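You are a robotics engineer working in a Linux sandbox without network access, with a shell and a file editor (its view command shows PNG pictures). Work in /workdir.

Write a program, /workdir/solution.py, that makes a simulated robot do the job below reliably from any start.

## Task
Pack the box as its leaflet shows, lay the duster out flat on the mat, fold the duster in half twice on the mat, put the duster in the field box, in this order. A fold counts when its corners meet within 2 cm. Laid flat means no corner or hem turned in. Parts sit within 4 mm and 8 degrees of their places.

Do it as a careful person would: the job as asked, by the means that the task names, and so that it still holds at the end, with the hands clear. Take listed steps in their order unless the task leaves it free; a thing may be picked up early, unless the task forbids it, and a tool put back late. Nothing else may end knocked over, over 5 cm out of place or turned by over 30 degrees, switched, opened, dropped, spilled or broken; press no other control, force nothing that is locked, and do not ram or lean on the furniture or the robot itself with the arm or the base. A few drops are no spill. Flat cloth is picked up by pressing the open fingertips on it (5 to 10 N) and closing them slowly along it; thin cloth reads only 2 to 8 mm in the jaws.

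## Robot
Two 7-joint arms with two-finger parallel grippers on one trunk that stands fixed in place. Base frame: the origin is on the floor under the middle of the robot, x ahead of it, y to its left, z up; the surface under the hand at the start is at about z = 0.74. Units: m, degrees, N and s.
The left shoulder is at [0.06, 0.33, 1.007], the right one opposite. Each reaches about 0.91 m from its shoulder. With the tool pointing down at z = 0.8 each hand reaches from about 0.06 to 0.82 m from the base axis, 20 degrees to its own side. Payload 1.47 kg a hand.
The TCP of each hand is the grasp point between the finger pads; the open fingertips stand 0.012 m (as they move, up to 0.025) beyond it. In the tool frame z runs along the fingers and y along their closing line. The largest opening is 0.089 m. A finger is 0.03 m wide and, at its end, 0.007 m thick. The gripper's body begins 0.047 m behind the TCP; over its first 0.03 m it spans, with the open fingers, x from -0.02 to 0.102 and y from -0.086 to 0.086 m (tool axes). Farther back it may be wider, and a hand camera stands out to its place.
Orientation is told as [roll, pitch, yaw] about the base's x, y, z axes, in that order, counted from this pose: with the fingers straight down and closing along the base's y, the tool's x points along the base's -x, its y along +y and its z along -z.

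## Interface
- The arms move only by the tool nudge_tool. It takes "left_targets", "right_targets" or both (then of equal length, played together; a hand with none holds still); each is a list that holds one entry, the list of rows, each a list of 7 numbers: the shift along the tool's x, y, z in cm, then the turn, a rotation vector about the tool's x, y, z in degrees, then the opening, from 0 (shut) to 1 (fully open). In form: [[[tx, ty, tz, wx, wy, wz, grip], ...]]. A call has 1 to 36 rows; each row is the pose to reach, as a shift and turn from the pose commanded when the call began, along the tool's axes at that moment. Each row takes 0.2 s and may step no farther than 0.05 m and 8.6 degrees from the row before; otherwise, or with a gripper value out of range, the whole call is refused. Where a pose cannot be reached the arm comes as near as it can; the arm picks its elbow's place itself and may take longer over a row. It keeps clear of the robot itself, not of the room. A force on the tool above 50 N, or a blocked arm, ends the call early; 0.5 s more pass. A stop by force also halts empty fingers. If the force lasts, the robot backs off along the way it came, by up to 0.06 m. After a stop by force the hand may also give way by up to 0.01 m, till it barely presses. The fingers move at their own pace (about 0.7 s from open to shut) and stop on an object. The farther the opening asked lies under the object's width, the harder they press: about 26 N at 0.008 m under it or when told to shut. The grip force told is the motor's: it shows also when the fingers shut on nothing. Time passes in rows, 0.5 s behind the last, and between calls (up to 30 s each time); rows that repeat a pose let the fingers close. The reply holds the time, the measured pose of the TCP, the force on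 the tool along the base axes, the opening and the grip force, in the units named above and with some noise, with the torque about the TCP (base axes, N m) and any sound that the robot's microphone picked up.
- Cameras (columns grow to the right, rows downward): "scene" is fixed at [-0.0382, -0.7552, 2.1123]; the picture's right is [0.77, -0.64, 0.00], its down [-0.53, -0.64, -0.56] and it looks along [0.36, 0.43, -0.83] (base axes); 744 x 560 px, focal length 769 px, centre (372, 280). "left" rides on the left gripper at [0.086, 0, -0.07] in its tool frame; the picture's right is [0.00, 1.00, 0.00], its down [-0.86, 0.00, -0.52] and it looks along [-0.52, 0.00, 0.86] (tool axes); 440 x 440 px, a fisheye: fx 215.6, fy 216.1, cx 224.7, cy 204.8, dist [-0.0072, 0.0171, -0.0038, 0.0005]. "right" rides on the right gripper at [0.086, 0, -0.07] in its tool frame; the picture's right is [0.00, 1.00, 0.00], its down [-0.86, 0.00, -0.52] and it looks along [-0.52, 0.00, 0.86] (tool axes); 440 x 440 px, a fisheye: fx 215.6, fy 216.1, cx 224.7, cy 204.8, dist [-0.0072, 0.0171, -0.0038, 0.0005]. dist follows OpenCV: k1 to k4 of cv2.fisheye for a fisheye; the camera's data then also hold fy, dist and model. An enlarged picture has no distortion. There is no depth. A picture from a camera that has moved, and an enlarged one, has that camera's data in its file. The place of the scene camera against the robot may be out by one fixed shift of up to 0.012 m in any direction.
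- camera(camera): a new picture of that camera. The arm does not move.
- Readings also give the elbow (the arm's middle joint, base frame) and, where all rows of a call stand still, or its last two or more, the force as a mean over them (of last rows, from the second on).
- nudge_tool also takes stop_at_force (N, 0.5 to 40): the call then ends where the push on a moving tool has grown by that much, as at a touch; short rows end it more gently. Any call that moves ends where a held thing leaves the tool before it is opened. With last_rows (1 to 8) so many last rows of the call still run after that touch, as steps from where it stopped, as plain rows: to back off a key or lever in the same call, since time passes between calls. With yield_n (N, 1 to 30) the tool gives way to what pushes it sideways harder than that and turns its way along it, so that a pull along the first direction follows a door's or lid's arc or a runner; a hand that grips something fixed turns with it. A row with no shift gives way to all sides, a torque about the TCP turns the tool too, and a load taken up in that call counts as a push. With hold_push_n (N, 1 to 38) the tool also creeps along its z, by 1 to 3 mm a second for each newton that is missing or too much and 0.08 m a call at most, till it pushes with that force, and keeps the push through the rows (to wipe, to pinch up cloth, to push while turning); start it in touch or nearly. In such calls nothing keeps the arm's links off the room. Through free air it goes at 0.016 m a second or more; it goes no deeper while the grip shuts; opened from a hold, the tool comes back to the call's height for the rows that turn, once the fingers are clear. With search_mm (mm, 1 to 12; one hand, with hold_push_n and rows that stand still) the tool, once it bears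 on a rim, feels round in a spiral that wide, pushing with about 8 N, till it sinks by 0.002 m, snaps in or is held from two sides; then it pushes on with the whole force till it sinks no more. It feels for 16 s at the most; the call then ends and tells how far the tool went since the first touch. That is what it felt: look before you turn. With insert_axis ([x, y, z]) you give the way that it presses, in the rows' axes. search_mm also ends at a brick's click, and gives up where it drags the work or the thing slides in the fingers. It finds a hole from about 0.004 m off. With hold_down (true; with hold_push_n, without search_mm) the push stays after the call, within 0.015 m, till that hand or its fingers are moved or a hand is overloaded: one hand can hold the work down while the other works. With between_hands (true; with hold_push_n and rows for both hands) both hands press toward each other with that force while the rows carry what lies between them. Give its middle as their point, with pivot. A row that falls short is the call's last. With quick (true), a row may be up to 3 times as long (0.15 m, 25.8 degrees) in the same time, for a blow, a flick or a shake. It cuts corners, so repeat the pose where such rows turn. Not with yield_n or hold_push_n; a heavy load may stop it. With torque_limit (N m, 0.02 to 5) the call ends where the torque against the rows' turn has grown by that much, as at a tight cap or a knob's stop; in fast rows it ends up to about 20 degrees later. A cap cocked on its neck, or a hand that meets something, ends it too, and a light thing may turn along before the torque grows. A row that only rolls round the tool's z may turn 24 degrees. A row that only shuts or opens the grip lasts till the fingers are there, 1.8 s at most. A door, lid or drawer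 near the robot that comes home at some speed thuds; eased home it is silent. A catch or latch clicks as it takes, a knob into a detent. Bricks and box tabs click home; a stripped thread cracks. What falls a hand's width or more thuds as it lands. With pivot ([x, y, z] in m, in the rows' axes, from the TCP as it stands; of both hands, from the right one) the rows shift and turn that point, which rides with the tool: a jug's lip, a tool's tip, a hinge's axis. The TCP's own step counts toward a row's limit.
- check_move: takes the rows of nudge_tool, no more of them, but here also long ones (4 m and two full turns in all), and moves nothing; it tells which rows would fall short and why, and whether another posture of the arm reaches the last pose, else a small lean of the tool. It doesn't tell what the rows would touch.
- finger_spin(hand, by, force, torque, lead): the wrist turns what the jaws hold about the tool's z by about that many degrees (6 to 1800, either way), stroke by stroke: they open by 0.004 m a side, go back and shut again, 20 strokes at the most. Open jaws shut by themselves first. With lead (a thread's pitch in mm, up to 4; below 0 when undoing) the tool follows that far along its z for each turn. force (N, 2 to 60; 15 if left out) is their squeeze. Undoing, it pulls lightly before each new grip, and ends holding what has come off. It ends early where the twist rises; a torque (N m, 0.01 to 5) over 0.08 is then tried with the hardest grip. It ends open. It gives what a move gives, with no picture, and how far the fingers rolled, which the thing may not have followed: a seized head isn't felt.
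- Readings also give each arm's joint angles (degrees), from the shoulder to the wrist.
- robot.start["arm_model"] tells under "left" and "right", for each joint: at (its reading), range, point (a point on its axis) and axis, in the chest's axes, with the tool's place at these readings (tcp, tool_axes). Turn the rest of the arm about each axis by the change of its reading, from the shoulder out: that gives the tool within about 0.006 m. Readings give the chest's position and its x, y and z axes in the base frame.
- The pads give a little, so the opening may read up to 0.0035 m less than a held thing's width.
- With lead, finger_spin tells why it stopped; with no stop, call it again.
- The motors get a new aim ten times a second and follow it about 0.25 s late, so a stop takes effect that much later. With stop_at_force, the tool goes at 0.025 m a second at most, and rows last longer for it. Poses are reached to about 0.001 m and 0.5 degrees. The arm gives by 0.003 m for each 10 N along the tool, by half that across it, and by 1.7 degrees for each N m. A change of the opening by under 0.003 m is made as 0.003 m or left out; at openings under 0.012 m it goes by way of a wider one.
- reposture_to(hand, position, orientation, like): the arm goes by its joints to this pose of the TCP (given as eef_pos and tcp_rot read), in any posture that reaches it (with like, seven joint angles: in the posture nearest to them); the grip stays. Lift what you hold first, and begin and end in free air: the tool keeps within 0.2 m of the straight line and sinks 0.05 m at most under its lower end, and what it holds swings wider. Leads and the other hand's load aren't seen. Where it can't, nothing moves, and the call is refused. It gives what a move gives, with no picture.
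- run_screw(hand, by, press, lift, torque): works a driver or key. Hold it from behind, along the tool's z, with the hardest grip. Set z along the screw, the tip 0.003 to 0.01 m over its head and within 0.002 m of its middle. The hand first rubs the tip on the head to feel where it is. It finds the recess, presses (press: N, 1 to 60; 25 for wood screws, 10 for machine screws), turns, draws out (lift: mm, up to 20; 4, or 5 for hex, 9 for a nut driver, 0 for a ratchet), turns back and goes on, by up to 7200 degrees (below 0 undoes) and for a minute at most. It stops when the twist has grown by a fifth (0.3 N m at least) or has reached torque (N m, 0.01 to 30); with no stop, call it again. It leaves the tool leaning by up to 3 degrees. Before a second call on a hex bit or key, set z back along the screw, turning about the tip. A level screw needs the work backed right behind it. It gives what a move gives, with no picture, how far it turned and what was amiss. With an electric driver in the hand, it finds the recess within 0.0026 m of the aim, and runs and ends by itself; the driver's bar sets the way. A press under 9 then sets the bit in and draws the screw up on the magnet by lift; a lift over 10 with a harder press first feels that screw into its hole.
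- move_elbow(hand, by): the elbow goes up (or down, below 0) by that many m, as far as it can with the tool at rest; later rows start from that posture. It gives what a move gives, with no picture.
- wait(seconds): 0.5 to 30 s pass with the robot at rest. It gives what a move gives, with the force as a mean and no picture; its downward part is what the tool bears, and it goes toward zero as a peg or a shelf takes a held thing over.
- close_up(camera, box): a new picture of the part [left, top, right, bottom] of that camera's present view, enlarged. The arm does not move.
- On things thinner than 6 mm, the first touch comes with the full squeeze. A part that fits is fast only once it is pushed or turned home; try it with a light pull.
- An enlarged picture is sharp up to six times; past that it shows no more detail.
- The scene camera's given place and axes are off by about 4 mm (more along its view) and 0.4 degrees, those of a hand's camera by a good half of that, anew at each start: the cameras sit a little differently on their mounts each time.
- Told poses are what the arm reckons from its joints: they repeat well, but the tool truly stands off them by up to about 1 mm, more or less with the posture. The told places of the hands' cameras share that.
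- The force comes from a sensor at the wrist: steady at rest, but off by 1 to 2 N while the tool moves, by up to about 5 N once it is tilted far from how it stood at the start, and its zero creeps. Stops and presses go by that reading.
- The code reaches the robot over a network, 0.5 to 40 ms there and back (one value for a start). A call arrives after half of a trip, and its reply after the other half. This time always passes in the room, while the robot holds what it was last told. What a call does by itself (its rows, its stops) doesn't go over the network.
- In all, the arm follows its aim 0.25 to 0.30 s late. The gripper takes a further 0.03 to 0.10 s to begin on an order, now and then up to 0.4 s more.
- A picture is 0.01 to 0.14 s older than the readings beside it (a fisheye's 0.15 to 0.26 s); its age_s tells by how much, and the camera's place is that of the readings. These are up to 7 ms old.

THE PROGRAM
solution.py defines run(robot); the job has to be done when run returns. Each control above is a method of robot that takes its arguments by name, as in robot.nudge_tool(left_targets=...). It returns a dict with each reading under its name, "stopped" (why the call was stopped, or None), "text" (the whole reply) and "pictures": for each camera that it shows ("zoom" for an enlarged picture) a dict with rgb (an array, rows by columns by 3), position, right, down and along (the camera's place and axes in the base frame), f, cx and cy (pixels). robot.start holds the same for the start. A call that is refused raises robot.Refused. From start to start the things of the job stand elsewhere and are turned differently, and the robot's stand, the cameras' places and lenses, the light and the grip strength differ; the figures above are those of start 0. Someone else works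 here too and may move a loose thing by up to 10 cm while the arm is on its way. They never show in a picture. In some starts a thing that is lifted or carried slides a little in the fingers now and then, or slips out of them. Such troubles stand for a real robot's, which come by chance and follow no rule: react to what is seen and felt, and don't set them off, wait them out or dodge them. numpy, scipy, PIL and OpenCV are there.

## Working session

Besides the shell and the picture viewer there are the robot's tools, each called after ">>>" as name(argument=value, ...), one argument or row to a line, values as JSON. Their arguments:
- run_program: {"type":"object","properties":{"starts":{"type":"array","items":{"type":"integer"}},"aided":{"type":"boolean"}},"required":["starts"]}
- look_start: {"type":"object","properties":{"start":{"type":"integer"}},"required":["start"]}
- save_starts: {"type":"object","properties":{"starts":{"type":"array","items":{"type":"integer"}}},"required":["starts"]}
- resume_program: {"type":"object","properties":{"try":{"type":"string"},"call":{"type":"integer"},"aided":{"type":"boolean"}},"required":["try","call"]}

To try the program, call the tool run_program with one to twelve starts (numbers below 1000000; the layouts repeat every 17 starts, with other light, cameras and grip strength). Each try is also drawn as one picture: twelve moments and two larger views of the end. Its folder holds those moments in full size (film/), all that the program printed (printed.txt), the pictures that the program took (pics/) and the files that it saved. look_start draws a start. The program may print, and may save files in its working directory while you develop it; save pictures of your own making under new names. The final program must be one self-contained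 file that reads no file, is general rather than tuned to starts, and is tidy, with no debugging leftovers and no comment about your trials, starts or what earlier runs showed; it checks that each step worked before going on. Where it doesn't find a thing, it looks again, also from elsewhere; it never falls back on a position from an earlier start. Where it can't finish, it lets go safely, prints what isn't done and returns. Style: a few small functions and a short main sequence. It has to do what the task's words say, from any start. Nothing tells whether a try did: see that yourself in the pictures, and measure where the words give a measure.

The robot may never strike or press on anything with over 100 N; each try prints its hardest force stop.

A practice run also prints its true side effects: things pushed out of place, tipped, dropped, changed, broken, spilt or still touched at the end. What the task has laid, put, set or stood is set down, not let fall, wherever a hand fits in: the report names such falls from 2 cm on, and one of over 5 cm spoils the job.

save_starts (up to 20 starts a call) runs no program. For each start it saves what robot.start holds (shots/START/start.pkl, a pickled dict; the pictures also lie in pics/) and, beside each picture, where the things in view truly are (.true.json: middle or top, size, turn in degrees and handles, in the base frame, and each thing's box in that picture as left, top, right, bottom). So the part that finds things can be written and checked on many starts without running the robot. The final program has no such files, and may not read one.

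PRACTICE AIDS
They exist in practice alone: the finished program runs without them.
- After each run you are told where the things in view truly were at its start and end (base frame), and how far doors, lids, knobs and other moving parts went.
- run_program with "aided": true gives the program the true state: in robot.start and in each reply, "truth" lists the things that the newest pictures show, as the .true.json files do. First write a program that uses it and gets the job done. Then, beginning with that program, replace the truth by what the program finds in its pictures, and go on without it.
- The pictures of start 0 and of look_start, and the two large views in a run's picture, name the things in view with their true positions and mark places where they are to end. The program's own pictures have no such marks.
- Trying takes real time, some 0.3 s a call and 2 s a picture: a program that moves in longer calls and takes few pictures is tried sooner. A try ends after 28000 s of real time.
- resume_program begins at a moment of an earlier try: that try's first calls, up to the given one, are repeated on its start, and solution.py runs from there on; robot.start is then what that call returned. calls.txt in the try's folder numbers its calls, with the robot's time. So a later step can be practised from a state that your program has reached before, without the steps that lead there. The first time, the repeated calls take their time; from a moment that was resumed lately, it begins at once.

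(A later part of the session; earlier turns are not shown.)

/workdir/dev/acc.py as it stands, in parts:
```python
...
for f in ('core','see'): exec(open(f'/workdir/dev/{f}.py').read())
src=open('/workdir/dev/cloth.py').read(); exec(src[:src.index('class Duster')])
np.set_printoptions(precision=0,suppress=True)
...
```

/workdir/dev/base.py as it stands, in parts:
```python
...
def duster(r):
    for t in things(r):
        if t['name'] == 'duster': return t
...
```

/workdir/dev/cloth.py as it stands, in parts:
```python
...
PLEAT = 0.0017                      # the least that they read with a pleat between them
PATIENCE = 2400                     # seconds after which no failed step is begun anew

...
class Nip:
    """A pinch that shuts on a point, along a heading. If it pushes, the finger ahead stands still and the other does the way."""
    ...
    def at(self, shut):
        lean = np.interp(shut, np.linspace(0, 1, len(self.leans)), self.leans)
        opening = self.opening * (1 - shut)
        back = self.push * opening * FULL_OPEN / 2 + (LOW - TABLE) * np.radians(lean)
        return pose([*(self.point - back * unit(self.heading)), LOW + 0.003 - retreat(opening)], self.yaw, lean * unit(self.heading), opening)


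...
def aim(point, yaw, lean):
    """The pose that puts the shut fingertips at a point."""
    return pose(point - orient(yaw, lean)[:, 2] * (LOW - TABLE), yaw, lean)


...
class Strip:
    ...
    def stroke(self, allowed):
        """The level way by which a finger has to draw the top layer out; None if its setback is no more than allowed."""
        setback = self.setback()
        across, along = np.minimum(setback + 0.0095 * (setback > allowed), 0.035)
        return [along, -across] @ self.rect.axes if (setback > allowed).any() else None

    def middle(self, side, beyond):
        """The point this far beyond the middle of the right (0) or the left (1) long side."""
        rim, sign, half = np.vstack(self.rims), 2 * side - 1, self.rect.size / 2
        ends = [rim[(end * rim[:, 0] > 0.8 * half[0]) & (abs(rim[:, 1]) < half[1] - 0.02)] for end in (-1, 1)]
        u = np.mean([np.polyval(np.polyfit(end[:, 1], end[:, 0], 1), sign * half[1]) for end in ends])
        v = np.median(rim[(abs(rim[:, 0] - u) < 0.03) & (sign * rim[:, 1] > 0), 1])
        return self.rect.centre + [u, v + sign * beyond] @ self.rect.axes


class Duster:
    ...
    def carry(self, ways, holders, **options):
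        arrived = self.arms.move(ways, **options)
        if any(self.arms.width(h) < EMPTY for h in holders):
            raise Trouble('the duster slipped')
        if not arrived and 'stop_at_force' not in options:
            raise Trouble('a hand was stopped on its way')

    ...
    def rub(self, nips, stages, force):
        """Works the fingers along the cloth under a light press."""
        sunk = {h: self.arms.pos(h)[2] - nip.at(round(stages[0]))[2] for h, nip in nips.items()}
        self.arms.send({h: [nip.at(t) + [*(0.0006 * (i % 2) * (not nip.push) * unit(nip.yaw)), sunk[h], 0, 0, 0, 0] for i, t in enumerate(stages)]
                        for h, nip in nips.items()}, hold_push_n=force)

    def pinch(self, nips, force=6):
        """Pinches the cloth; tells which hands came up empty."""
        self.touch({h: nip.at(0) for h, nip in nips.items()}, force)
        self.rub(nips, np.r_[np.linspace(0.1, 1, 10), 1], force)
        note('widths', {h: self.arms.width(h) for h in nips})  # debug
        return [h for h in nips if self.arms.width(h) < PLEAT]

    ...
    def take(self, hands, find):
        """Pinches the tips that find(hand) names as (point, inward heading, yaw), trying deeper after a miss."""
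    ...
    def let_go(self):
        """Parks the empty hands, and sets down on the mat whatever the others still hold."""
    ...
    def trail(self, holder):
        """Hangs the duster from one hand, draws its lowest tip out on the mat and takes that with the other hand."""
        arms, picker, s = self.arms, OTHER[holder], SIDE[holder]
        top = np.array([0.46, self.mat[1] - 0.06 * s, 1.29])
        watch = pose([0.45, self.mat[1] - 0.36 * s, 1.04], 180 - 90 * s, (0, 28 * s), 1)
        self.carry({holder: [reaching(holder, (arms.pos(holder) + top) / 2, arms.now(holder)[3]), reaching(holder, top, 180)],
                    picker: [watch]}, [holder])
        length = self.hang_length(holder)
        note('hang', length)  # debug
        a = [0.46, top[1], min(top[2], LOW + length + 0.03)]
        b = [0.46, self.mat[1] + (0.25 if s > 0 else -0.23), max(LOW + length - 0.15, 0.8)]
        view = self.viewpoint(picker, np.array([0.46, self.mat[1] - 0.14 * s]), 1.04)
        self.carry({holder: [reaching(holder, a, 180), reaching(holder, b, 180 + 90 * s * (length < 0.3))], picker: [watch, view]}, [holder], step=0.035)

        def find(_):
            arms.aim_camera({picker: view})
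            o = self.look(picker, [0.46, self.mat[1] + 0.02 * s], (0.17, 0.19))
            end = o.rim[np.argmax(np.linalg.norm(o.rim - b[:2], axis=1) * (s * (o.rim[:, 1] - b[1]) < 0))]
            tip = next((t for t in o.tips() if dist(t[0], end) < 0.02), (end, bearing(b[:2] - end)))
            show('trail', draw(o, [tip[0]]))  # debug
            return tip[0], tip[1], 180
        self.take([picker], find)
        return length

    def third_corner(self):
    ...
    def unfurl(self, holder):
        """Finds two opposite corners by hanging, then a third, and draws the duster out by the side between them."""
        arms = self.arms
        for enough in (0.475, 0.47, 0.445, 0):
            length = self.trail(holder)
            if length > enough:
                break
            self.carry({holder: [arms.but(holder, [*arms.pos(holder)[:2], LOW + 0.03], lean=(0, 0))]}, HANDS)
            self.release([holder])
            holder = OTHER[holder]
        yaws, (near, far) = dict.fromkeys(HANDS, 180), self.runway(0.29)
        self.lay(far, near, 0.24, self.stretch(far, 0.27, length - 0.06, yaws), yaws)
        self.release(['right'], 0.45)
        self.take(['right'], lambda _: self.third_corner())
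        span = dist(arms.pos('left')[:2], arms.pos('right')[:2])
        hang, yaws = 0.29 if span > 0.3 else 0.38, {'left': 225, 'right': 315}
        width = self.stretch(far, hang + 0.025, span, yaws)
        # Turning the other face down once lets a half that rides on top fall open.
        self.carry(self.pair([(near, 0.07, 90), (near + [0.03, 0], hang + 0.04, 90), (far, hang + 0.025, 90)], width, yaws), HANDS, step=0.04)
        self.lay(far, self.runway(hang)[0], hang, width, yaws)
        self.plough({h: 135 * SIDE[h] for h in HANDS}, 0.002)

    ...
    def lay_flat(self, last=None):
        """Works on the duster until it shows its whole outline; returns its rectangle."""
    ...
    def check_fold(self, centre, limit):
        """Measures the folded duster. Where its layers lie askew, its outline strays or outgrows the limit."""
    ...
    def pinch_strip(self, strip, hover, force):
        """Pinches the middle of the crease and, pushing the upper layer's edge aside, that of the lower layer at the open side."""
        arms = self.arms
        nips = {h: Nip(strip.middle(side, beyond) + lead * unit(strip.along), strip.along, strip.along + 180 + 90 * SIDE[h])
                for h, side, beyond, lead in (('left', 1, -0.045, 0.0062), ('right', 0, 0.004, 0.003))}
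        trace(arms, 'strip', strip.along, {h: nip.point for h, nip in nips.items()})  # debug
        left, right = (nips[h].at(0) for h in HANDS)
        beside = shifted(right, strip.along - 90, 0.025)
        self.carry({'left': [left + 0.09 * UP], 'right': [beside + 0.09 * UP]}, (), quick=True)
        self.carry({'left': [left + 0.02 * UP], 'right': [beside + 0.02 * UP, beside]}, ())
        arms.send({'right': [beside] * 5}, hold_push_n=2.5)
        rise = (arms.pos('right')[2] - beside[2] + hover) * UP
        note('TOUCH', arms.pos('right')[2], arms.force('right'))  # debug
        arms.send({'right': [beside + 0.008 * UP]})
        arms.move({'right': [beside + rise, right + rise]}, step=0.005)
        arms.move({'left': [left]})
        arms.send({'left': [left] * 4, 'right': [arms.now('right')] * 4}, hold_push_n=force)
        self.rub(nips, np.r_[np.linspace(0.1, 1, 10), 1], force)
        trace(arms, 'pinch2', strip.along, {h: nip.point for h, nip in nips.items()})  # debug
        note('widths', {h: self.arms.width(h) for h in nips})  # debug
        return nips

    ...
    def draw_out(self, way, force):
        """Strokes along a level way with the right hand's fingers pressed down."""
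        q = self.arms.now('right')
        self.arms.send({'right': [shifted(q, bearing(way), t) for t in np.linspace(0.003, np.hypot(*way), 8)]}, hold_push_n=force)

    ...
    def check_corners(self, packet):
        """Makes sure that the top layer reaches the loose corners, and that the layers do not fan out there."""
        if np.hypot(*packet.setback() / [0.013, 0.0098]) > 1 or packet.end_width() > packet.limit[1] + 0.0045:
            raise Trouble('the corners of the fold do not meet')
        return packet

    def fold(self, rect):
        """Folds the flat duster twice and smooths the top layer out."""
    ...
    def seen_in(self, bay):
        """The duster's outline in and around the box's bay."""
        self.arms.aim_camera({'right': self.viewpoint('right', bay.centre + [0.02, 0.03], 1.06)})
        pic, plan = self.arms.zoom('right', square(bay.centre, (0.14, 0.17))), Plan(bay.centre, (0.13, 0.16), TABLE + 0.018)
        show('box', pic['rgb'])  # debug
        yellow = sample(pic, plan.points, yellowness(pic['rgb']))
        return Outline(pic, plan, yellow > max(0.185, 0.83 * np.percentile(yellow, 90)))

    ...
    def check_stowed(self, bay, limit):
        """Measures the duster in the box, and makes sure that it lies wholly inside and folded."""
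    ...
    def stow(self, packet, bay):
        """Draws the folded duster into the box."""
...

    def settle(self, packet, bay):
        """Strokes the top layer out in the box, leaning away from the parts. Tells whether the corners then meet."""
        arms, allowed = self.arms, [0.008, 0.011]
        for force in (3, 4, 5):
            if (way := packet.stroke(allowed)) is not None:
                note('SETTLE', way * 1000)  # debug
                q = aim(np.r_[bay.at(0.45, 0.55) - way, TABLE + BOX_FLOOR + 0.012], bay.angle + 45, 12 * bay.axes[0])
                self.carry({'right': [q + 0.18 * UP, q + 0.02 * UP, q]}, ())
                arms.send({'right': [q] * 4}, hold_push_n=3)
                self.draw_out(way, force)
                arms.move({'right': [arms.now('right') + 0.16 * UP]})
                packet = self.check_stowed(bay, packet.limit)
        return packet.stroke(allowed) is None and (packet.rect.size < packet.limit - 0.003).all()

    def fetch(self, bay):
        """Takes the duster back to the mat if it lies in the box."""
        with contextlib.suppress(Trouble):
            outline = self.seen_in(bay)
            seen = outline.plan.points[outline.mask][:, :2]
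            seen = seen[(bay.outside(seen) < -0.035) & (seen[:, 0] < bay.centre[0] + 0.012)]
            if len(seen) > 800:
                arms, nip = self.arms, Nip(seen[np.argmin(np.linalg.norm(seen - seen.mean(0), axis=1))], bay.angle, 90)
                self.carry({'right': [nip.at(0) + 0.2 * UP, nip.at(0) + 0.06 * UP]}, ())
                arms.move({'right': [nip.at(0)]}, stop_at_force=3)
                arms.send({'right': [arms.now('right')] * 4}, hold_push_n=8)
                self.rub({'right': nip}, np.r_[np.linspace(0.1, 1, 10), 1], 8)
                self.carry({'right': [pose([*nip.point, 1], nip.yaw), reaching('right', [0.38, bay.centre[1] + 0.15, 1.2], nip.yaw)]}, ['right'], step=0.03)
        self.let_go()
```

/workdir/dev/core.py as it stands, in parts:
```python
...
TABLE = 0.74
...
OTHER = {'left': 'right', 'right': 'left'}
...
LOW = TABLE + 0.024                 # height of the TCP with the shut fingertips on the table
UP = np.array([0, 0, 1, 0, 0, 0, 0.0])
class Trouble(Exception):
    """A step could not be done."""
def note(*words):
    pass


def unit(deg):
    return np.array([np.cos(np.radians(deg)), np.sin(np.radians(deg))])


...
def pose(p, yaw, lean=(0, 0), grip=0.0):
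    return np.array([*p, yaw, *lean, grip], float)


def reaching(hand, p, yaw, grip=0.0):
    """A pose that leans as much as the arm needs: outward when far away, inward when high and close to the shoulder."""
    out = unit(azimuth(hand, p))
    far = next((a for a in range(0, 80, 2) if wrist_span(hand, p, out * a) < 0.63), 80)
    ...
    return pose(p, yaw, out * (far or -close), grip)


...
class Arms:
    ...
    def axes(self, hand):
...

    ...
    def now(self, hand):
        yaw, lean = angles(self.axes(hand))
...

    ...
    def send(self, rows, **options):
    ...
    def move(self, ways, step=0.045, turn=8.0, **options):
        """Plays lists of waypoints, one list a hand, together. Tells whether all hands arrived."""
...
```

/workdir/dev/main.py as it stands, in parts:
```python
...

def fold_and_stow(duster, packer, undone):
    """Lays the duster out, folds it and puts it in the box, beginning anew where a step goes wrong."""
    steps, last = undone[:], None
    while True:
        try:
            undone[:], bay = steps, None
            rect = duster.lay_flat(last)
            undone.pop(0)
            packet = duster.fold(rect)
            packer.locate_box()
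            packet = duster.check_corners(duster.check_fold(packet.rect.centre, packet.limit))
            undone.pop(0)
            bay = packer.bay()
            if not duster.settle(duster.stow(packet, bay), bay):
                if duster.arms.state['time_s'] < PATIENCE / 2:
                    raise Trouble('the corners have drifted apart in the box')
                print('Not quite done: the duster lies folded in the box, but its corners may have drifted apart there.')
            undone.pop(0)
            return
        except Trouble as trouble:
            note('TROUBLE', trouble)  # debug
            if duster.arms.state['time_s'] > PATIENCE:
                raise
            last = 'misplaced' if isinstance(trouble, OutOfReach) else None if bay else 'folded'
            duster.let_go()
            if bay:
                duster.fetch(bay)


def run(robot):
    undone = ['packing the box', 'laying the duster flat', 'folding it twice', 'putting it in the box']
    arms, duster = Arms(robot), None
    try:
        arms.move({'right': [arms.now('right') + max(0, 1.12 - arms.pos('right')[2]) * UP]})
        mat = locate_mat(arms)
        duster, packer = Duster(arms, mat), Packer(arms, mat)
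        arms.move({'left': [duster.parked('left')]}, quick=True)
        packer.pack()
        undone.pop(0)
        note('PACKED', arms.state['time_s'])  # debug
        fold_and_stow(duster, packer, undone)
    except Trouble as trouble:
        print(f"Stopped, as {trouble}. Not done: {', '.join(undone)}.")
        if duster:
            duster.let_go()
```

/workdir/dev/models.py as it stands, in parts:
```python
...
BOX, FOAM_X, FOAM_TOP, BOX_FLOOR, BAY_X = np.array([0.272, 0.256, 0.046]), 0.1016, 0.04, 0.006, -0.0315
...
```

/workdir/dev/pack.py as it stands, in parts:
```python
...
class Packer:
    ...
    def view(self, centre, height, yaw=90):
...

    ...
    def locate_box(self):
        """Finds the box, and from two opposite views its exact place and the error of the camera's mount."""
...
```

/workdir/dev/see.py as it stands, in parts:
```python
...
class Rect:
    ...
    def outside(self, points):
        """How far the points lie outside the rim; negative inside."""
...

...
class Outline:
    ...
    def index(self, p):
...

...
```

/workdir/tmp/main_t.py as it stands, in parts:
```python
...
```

```bash
cd /workdir; for r in 094_start108 094_start115 094_start109 094_start117 095_start129 093_start92 093_start99; do echo "== $r"; grep -v "^  \[\|^  picture\|NOTE\|^TRACE\|^corners\|^MEASURE\|^ELBOW" runs/$r/log.txt | tac | sed '/^STAGE fold/q' | tac | cut -c1-110 | head -16; done; grep -v "^  picture" runs/095_start120/log.txt | grep -A12 SETTLED | cut -c1-20,95-200; python3 - <<'E'
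import cv2,glob,numpy as np
T=[]
for r in ('095_start120','095_start126'):
    T.append(cv2.imread(sorted(glob.glob(f'/workdir/runs/{r}/pics/*_zoom.png'))[-2]))
for r in ('095_start129','094_start109'):
    T.append(cv2.resize(cv2.imread(sorted(glob.glob(f'/workdir/runs/{r}/dbg*_folded.png'))[-1]),(440,440)))
cv2.imwrite('/tmp/f.png',np.hstack([cv2.resize(t,(440,440)) for t in T]))
E
```

```text
== 094_start108
STAGE fold 402 s [0.211 0.165] d [9, 15, 16, 17, 18, 31] top 0.764 open 0.27
SETBACK [0.022 0.004] spare [ 5.3 -0.6] end 16.1
TROUBLE the edges of the fold do not meet
REPORT folded 407 s share 0.27 off 155 bias -1 gaps [241, 6, 274, 105] true [374, -5, 485, 298] 0.27 0.764
widths {'right': 0.0048}
hang 0.41600000000000037
widths {'left': 0.0045}
hang 0.4740000000000004
widths {'right': 0.0027}
short {'left': (array([  0.649,   0.253,   1.034, 180.1  ,   0.   ,  -0.2  ,   0.   ]), array([  0.65 ,   0.27
stretched 0.414 0.444
THIRD 0.224 [np.float64(0.01), np.float64(0.111)]
widths {'right': 0.0024}
short {'left': (array([  0.65 ,   0.12 ,   1.169, 224.88 ,  12.791,  -4.704,   0.   ]), array([  0.65 ,   0.16
stretched 0.197 0.177
REPORT unfurled 512 s share 0.702 off 79 bias -18 gaps [81, 11, 76, 33] true [115, 3, 102, 33] 0.69 0.776
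== 094_start115
STAGE fold 351 s [0.217 0.168] d [5, 15, 16, 29, 32, 36] top 0.775 open 0.28
SETBACK [0.    0.011] spare [ 0.4 -4.5] end 23.4
TROUBLE the edges of the fold do not meet
REPORT folded 358 s share 0.281 off 155 bias -6 gaps [11, 136, 202, 252] true [147, 133, 412, 396] 0.28 0.775
widths {'right': 0.0019}
hang 0.40400000000000036
widths {'left': 0.0031}
hang 0.4420000000000004
widths {'right': 0.0053}
hang 0.4340000000000004
widths {'left': 0.0041}
hang 0.4380000000000004
widths {'right': 0.0036}
short {'left': (array([  0.649,   0.229,   1.034, 179.9  ,   0.1  ,  -0.   ,   0.   ]), array([  0.65 ,   0.25
stretched 0.378 0.398
THIRD 0.286 []
== 094_start109
STAGE fold 461 s [0.417 0.155] d [9, 17] top 0.757 open 0.51
SETBACK [0.004 0.   ] spare [7.1 3.2] end 4.6
TOUCH 0.7637 [0.1 0.3 2.6]
widths {'left': 0.004, 'right': 0.0029}
widths {'left': 0.004, 'right': 0.0022}
short {'left': (array([  0.494,   0.055,   0.891, 282.575,  27.11 ,   6.154,   0.   ]), array([  0.359,   0.02
TROUBLE the duster slipped
REPORT folded 507 s share 0.143 off 118 bias 15 gaps [2, 160, 283, 335] true [126, 160, 393, 397] 0.15 0.795
widths {'right': 0.0068}
hang 0.22
widths {'left': 0.0043}
hang 0.22
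widths {'right': 0.0061}
hang 0.22
TROUBLE the place is out of reach
REPORT failed 587 s share 0.16 off 111 bias 38 gaps [341, 178, 210, 4] true [374, 305, 203, 16] 0.17 0.803
== 094_start117
STAGE fold 468 s [0.212 0.16 ] d [9, 10, 13, 25, 30, 33] top 0.764 open 0.27
SETBACK [0.    0.017] spare [4.3 2.4] end 12.9
TROUBLE the place is out of reach
REPORT misplaced 475 s share 0.266 off 155 bias 6 gaps [275, 100, 254, 5] true [408, 94, 443, 178] 0.27 0.764
widths {'left': 0.0041}
hang 0.2200000000000002
widths {'right': 0.0032}
short {'right': (array([  0.444,   0.104,   1.025, 210.298,  -0.634,   0.093,   0.   ]), array([  0.46 ,   0.0
TROUBLE a hand was stopped on its way
REPORT failed 528 s share 0.171 off 142 bias -16 gaps [315, 259, 159, 13] true [350, 299, 155, 105] 0.18 0.798
widths {'left': 0.0089}
hang 0.30000000000000027
widths {'right': 0.0024}
hang 0.48800000000000043
widths {'left': 0.0027}
short {'left': (array([  0.65 ,   0.268,   1.034, 180.   ,  -0.   ,   0.1  ,   0.   ]), array([  0.65 ,   0.27
== 095_start129
STAGE fold 449 s [0.416 0.155] d [8, 10] top 0.758 open 0.51
SETBACK [0.004 0.   ] spare [3.7 3.1] end 3.8
TOUCH 0.7634 [ 0.3 -0.2  3.3]
widths {'left': 0.0037, 'right': 0.007}
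short {'right': (array([  0.668,  -0.035,   0.984, 101.501,  -0.397,   1.45 ,   0.   ]), array([  0.666,  -0.0
TROUBLE the duster slipped
REPORT folded 486 s share 0.139 off 123 bias -6 gaps [281, 339, 5, 161] true [293, 326, 154, 190] 0.15 0.79
TROUBLE the duster does not lie flat
== 093_start92
STAGE fold 246 s [0.212 0.165] d [13, 19, 33, 42, 45, 51] top 0.758 open 0.29
SETBACK [0.02  0.005] spare [ 2.2 -6. ]
TROUBLE the edges of the fold do not meet
REPORT None 252 s share 0.275 off 155 bias -11 gaps [2, 234, 104, 277] true [143, 224, 323, 349] 0.29 0.758
widths {'left': 0.0067}
hang 0.2240000000000002
TROUBLE the place is out of reach
REPORT failed 290 s share 0.145 off 106 bias -19 gaps [19, 129, 291, 339] true [35, 185, 399, 435] 0.16 0.808
TROUBLE the duster does not lie flat
TROUBLE the duster does not lie flat
== 093_start99
STAGE fold 259 s [0.208 0.163] d [6, 11, 15, 18, 19, 20] top 0.757 open 0.27
SETBACK [0.    0.004] spare [ 6.6 -1.5]
TROUBLE the edges of the fold do not meet
REPORT None 264 s share 0.267 off 155 bias -3 gaps [260, 204, 155, 3] true [358, 198, 352, 192] 0.27 0.757
widths {'right': 0.0088}
hang 0.22
widths {'left': 0.0032}
hang 0.22
widths {'right': 0.0076}
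hang 0.2340000000000002
TROUBLE the place is out of reach
REPORT failed 346 s share 0.147 off 109 bias -21 gaps [11, 130, 298, 350] true [115, 190, 284, 351] 0.15 0.801
TROUBLE the duster does not lie flat
TROUBLE the duster does not lie flat
SETTLED True
  [1379s sim 421.1] 0.0887 e [0.12, 0.35, 1.3] q7 1 | r [0.3629, -0.4302, 1.0597] [11.8, -3.8, 89.6] F [-1.1, 0.2, -0.3] w 0.0
  [1382s sim 423.1] 0.0887 e [0.12, 0.35, 1.3] q7 1 | r [0.3174, -0.4215, 0.8262] [0.1, -0.3, 90.5] F [-1.1, 0.8, 0.1] w 0.044
  [1389s sim 426.1]  0.0887 e [0.12, 0.35, 1.3] q7 1 | r [0.318, -0.4211, 0.7732] [0.0, 0.3, 90.5] F [-1.0, 0.7, 1.8] w 0.0445
  NOTE ["stopped in  the commanded pose now lies on the row's line, as far along as t"]
short {'right': (arr8, -0.421,  0.765, 90.335,  0.   ,  0.   ,  0.5  ]))}
  [1395s sim 427.5]  0.0887 e [0.12, 0.35, 1.3] q7 1 | r [0.3186, -0.4215, 0.7728] [0.0, 0.3, 90.5] F [-2.7, 1.4, 7.8] w 0.044
  [1443s sim 435.0]  0.0887 e [0.12, 0.35, 1.3] q7 1 | r [0.3183, -0.4212, 0.7741] [-0.4, -0.2, 90.2] F [-1.8, 1.2, 7.8] w 0.0
  [1482s sim 438.9]  w 0.0887 e [0.12, 0.35, 1.3] q7 1 | r [0.3809, -0.2703, 1.1968] [10.9, 1.9, 90.5] F [-1.0, 0.4, -0.6] w 0
  [1503s sim 442.1]  0.0887 e [0.12, 0.35, 1.3] q7 1 | r [0.4599, 0.0288, 1.1] [11.0, 1.8, 90.4] F [-1.2, 0.6, -0.7] w 0.0076 
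  [1522s sim 444.4]  0.0887 e [0.12, 0.35, 1.3] q7 1 | r [0.4594, 0.0279, 0.7853] [0.1, 0.3, 90.3] F [-1.2, 1.1, 1.4] w 0.0072
  [1531s sim 446.1] 0.0887 e [0.12, 0.35, 1.3] q7 1 | r [0.4599, 0.0285, 0.7837] [0.1, 0.3, 90.3] F [-1.4, 0.2, 0.6] w 0.0223 
  [1536s sim 447.2]  0.0887 e [0.12, 0.35, 1.3] q7 1 | r [0.4589, 0.0286, 0.8741] [0.0, 0.2, 90.3] F [-0.9, 0.9, -0.6] w 0.022
```

View /tmp/f.png

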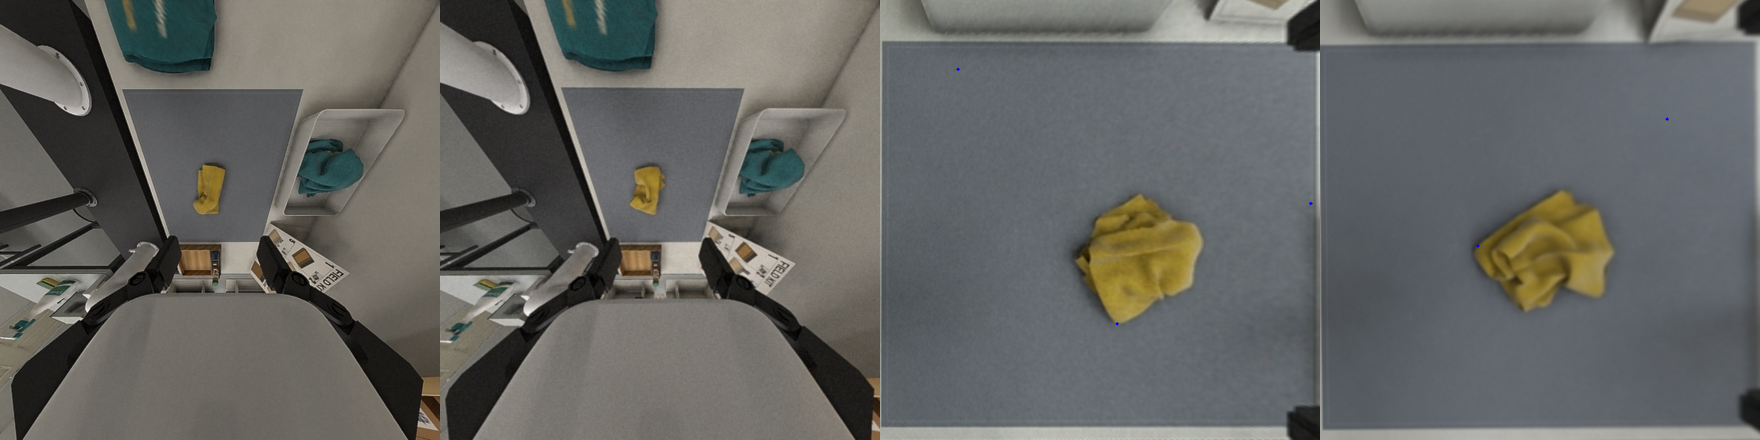

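```bash
cd /workdir; for r in runs/09[345]_start*; do grep -h "^hang" $r/log.txt | head -4 | awk '{printf "%.2f ",$2}'; echo -n "| "; done | fold -w 200; echo
cp dev/cloth.py dev/cloth_095.py; cp dev/main.py dev/main_095.py
python3 - <<'E'
def sub(path, old, new):
    s=open(path).read(); assert s.count(old)==1,(path,old[:60],s.count(old)); open(path,'w').write(s.replace(old,new))
def between(path, a, b, new):
    s=open(path).read(); i=s.index(a); j=s.index(b,i) if b else len(s); open(path,'w').write(s[:i]+new+s[j:])
C='dev/cloth.py'; M='dev/main.py'
sub(C,'''        a = [0.46, top[1], min(top[2], LOW + length + 0.03)]
        b = [0.46, self.mat[1] + (0.25 if s > 0 else -0.23), max(LOW + length - 0.15, 0.8)]
''','''        folded = length < 0.27
        a = [0.46, top[1], min(top[2], LOW + length + 0.03)]
        b = [0.46, self.mat[1] + s * (0.16 if folded else 0.24 + 0.01 * s), max(LOW + length - 0.15 - 0.03 * folded, 0.8)]
''')
sub(C,'''        self.take([picker], find)
        return length
''','''        if folded:
            # A tip of the folded duster has several layers; only the top one lets it fall open.
            tip, heading, _ = find(picker)
            if self.pinch({picker: Nip(tip + 0.045 * unit(heading), 0, view[3], 0.4)}):
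                raise Trouble('the pinch does not take')
        else:
            self.take([picker], find)
        return length
''')
sub(C,"for enough in (0.475, 0.47, 0.445, 0):","for enough in (0.475, 0.47, 0.445, 0.35, 0.35):")
sub(C,'''            holder = OTHER[holder]
        yaws, (near''','''            holder = OTHER[holder]
        else:
            raise Trouble('the duster does not fall open')
        yaws, (near''')
sub(C,"-0.045, 0.0062)","-0.045, 0.0056)")
sub(C,"PATIENCE = 2400 ","PATIENCE = 1700 ")
sub(C,"PATIENCE = 1700","IN_BOX = (0.0045, 0.0105)           # the most that the top layer may fall short of the loose corners in the box\nPATIENCE = 1700")
between(C,'    def settle(',None,'''    def settle(self, packet, bay):
        """Strokes the top layer out in the box, leaning away from the parts."""
        arms = self.arms
        for force in (3, 4, 5):
            if (way := packet.stroke(IN_BOX)) is not None:
                note('SETTLE', way * 1000)  # debug
                q = aim(np.r_[bay.at(0.45, 0.55) - way, TABLE + BOX_FLOOR + 0.012], bay.angle + 45, 12 * bay.axes[0])
                self.carry({'right': [q + 0.18 * UP, q + 0.02 * UP, q]}, ())
                arms.send({'right': [q] * 4}, hold_push_n=3)
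                self.draw_out(way, force)
                arms.move({'right': [arms.now('right') + 0.16 * UP]})
                packet = self.check_stowed(bay, packet.limit)
        return packet

    def fetch(self, bay):
        """Takes the duster out of the box, near the corner where its creases meet, and opens it on the mat."""
        arms, outline = self.arms, self.seen_in(bay)
        seen = outline.plan.points[ndimage.binary_erosion(outline.mask, iterations=20)][:, :2]
        seen = seen[(bay.outside(seen) < -0.05) & (seen[:, 0] < bay.centre[0] + 0.012)]
        if not len(seen):
            raise Trouble('the duster does not lie in the box')
        nip = Nip(seen[np.argmin(np.linalg.norm(seen - bay.at(-0.35, -0.5), axis=1))], bay.angle, 90)
        self.carry({'right': [nip.at(0) + 0.2 * UP, nip.at(0) + 0.06 * UP]}, ())
        arms.move({'right': [nip.at(0)]}, stop_at_force=3)
        arms.send({'right': [arms.now('right')] * 4}, hold_push_n=8)
        self.rub({'right': nip}, np.r_[np.linspace(0.1, 1, 10), 1], 8)
        self.carry({'right': [pose([*nip.point, 1], nip.yaw), reaching('right', [0.38, bay.centre[1] + 0.15, 1.2], nip.yaw)]}, ['right'], step=0.03)
        self.unfurl('right')
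''')
sub(C,'''    def middle(self, side, beyond):''','''    def neat_in_box(self):
        """Whether the layers still lie on each other at the loose corners, as seen from one side in the box."""
        return self.stroke(IN_BOX) is None and (self.rect.size < self.limit - [0.008, 0.006]).all()

    def middle(self, side, beyond):''')
between(M,'def fold_and_stow','def run(','''def take_back(duster, bay):
    """Frees the hands and, if the duster has reached the box, brings it back to the mat."""
    duster.let_go()
    for _ in range(3 if bay else 0):
        with contextlib.suppress(Trouble):
            duster.fetch(bay)
            return
        duster.let_go()


def fold_and_stow(duster, packer, undone):
    """Lays the duster out, folds it and puts it in the box, beginning anew where a step goes wrong."""
    steps, last = undone[:], None
    while True:
        try:
            undone[:], bay = steps, None
            rect = duster.lay_flat(last)
            undone.pop(0)
            packet = duster.fold(rect)
            packer.locate_box()
            packet = duster.check_corners(duster.check_fold(packet.rect.centre, packet.limit))
            undone.pop(0)
            bay = packer.bay()
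            packet = duster.stow(packet, bay)
            if not packet.neat_in_box() and duster.arms.state['time_s'] < 0.65 * PATIENCE:
                raise Trouble('the corners have drifted apart in the box')
            if not duster.settle(packet, bay).neat_in_box():
                print('Not quite done: the duster lies folded in the box, but its corners may have drifted apart there.')
            undone.pop(0)
            return
        except Trouble as trouble:
            note('TROUBLE', trouble)  # debug
            if duster.arms.state['time_s'] > PATIENCE:
                raise
            last = 'misplaced' if isinstance(trouble, OutOfReach) else 'unfurled' if bay else 'folded'
            take_back(duster, bay)


''')
E
sed -n '/def unfurl/,/def holds/p' dev/cloth.py
```

```text
0.34 0.43 0.56 0.38 | 0.31 0.41 0.48 | 0.34 0.49 0.23 0.22 | 0.33 0.52 0.38 0.46 | 0.36 0.47 0.41 0.42 | 0.36 0.50 0.22 | 0.31 0.45 0.51 | 0.42 0.52 | 0.35 0.44 0.44 0.39 | 0.35 0.40 0.50 | 0.32 0.47 
0.38 0.47 | 0.35 0.47 0.22 0.22 | 0.30 0.39 0.44 0.48 | 0.26 0.48 | 0.52 | 0.36 0.44 0.39 0.48 | 0.39 0.43 0.44 0.49 | 0.33 0.45 0.44 0.39 | 0.43 0.49 0.45 0.38 | 0.34 0.43 0.49 | | 0.36 0.48 0.40 0.4
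4 | 0.35 0.49 0.22 0.30 | 0.35 0.54 | 0.49 | 0.33 0.42 0.50 | 0.34 0.43 0.42 0.47 | 0.33 0.43 0.50 | 0.27 0.46 0.47 | 0.52 | 0.35 0.50 | 0.38 0.46 0.47 | 0.35 0.45 0.44 0.46 | 0.48 | 0.38 0.44 0.43 0.
43 | 
    def unfurl(self, holder):
        """Finds two opposite corners by hanging, then a third, and draws the duster out by the side between them."""
        arms = self.arms
        for enough in (0.475, 0.47, 0.445, 0.35, 0.35):
            length = self.trail(holder)
            if length > enough:
                break
            self.carry({holder: [arms.but(holder, [*arms.pos(holder)[:2], LOW + 0.03], lean=(0, 0))]}, HANDS)
            self.release([holder])
            holder = OTHER[holder]
        else:
            raise Trouble('the duster does not fall open')
        yaws, (near, far) = dict.fromkeys(HANDS, 180), self.runway(0.29)
        self.lay(far, near, 0.24, self.stretch(far, 0.27, length - 0.06, yaws), yaws)
        self.release(['right'], 0.45)
        self.take(['right'], lambda _: self.third_corner())
        span = dist(arms.pos('left')[:2], arms.pos('right')[:2])
        hang, yaws = 0.29 if span > 0.3 else 0.38, {'left': 225, 'right': 315}
        width = self.stretch(far, hang + 0.025, span, yaws)
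        # Turning the other face down once lets a half that rides on top fall open.
        self.carry(self.pair([(near, 0.07, 90), (near + [0.03, 0], hang + 0.04, 90), (far, hang + 0.025, 90)], width, yaws), HANDS, step=0.04)
        self.lay(far, self.runway(hang)[0], hang, width, yaws)
        self.plough({h: 135 * SIDE[h] for h in HANDS}, 0.002)

    def holds(self, outline, flip):
```

```bash
cd /workdir; ls dev; wc -l dev/{core,see,fit,models,pack,cloth,main}.py; cat dev/mk.sh; cat dev/main.py; cat dev/main_t.py
```

```text
acc.py
base.py
boxpics.py
boxsb.py
boxview.py
cg.py
cloth.py
cloth1.py
cloth_018.py
cloth_019.py
cloth_020.py
cloth_029.py
cloth_054.py
cloth_064.py
cloth_065.py
cloth_087.py
cloth_088.py
cloth_089.py
cloth_092.py
cloth_094.py
cloth_095.py
cloth_lib.py
core.py
core_064.py
cu.py
cv.py
dataset.py
debug.py
e1.py
e2.py
e3.py
e4.py
ed.py
ed2.py
ev_side.py
fake.py
fit.py
flow.py
folds.py
go.sh
guard.py
hg.py
lax.py
lay.py
lg.sh
m2.py
main.py
main_089.py
main_094.py
main_095.py
main_cloth.py
main_dev.py
main_drop.py
main_pack.py
main_rec.py
main_t.py
mk.sh
models.py
models_058.py
models_062.py
mont.py
off.py
p1.py
pack.py
pack_058.py
pack_062.py
pack_094.py
pk.py
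pk2.py
psum.py
rel.py
rsum.sh
see.py
see1.sh
see_087.py
see_089.py
sheet.py
slip.py
slips.py
st2.py
st3.py
stw.py
sum.sh
t.py
t_box.py
t_box2.py
t_box3.py
t_box4.py
t_box5.py
t_cal.py
t_chir.py
t_chir2.py
t_col.py
t_det.py
t_det2.py
t_ex.py
t_ex2.py
t_fall.py
t_g2.py
t_glue.py
t_held.py
t_inbox.py
t_keep.py
t_mat.py
t_mat2.py
t_part.py
t_plan.py
t_plan2.py
t_reach.py
t_rec.py
t_sc.py
t_sc2.py
t_slot.py
t_sv.py
t_sv2.py
t_sv3.py
t_sv4.py
t_top.py
t_wb.py
t_x.py
tile.py
tl.sh
tools.py
tr.sh
x.py
x1.py
x10.py
x11.py
x12.py
x13.py
x14.py
x15.py
x16.py
x17.py
x18.py
x19.py
x2.py
x20.py
x21.py
x22.py
x23.py
x24.py
x25.py
x26.py
x27.py
x28.py
x29.py
x3.py
x30.py
x31.py
x32.py
x33.py
x34.py
x35.py
x36.py
x37.py
x38.py
x4.py
x5.py
x6.py
x7.py
x8.py
x9.py
   243 dev/core.py
   128 dev/see.py
   145 dev/fit.py
   230 dev/models.py
   456 dev/pack.py
   649 dev/cloth.py
    58 dev/main.py
  1909 total
cd /workdir; cat dev/core.py dev/debug.py dev/see.py dev/fit.py dev/models.py dev/pack.py dev/cloth.py dev/$1 dev/guard.py > solution.py; python3 -m py_compile solution.py


# ---------------------------------------------------------------- the job

def take_back(duster, bay):
    """Frees the hands and, if the duster has reached the box, brings it back to the mat."""
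    duster.let_go()
    for _ in range(3 if bay else 0):
        with contextlib.suppress(Trouble):
            duster.fetch(bay)
            return
        duster.let_go()


def fold_and_stow(duster, packer, undone):
    """Lays the duster out, folds it and puts it in the box, beginning anew where a step goes wrong."""
    steps, last = undone[:], None
    while True:
        try:
            undone[:], bay = steps, None
            rect = duster.lay_flat(last)
            undone.pop(0)
            packet = duster.fold(rect)
            packer.locate_box()
            packet = duster.check_corners(duster.check_fold(packet.rect.centre, packet.limit))
            undone.pop(0)
            bay = packer.bay()
            packet = duster.stow(packet, bay)
            if not packet.neat_in_box() and duster.arms.state['time_s'] < 0.65 * PATIENCE:
                raise Trouble('the corners have drifted apart in the box')
            if not duster.settle(packet, bay).neat_in_box():
                print('Not quite done: the duster lies folded in the box, but its corners may have drifted apart there.')
            undone.pop(0)
            return
        except Trouble as trouble:
            note('TROUBLE', trouble)  # debug
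            if duster.arms.state['time_s'] > PATIENCE:
                raise
            last = 'misplaced' if isinstance(trouble, OutOfReach) else 'unfurled' if bay else 'folded'
            take_back(duster, bay)


def run(robot):
    undone = ['packing the box', 'laying the duster flat', 'folding it twice', 'putting it in the box']
    arms, duster = Arms(robot), None
    try:
        arms.move({'right': [arms.now('right') + max(0, 1.12 - arms.pos('right')[2]) * UP]})
        mat = locate_mat(arms)
        duster, packer = Duster(arms, mat), Packer(arms, mat)
        arms.move({'left': [duster.parked('left')]}, quick=True)
        packer.pack()
        undone.pop(0)
        note('PACKED', arms.state['time_s'])  # debug
        fold_and_stow(duster, packer, undone)
    except Trouble as trouble:
        print(f"Stopped, as {trouble}. Not done: {', '.join(undone)}.")
        if duster:
            duster.let_go()


CAP = 330; LAX = 0; VARIANT = [1]
def run(robot):
    arms = Arms(robot)
    arms.state['text']=''
    d = Duster(arms, [0.482, 0.024])
    Duster.check_fold = lambda self, c, s: (lambda st: (setattr(st, 'rect', Rect(*c, 12, *s)), setattr(st, 'along', 12), setattr(st, 'limit', s), setattr(st, 'middle', lambda side, beyond: st.rect.centre + (2*side-1)*(0.078+beyond)*unit(102)), st)[-1])(self.measure(c, s))
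    o = d.survey(); r = o.fit(DUSTER); print(o.bias(r), [h[0] for h in d.holds(o, True)], o.seam(r.corners()[0], r.corners()[2]))
    p = d.second_fold(d.first_fold(Rect(0.5,0.03,90,0.41,0.311)))
    p = d.smooth(p, np.array([0.03, 0.003]), 4); p = d.smooth(p, np.array([0.003, -0.02]), 3); print(p.stroke([0.01, 0.01]), p.stroke([-1, 0.01])); print(p.setback(), p.end_width())
    try: d.check_corners(p)
    except Trouble as t: print(t)
    print(d.grab(o, True, False)); d.let_go()
    bay = Rect(0.3435, 0.024 - 0.445, 0, 0.195, 0.242)
    try: d.stow(p, bay)
    except Trouble as t: print(t)
    d.let_go()
    o.plan = Plan(bay.centre, (0.33, 0.36)); d.seen_in = lambda bay: o
    Duster.check_stowed = lambda self, bay, limit: Strip([o], np.array([0.415, 0.316]), 90)
    Strip.setback = lambda self: np.array([0.013, 0.018]); print('settle', d.settle(d.check_stowed(bay, 0), bay), arms.now('right'))
    d.fetch(bay); print('fetched')
    arms.grip['right']=0; d.let_go()
    try: d.unfurl('left')
    except Trouble as t: print(t)
    Outline.tips = lambda self, **k: [(np.array([0.55, 0.1]), 180, 90), (np.array([0.55, -0.05]), 180, 90)]
    print(d.third_corner())
    Duster.trail = lambda self, h: 0.5
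    Duster.third_corner = lambda self: (np.array([0.6, -0.1]), 135, 270)
    print('UNFURL'); d.unfurl('left')
    d.let_go(); d.iron(o, Rect(0.47, 0.03, 0, 0.45, 0.32)); d.iron(o, Rect(0.47, 0.03, 0, 0.42, 0.29)); print('ironed')
```

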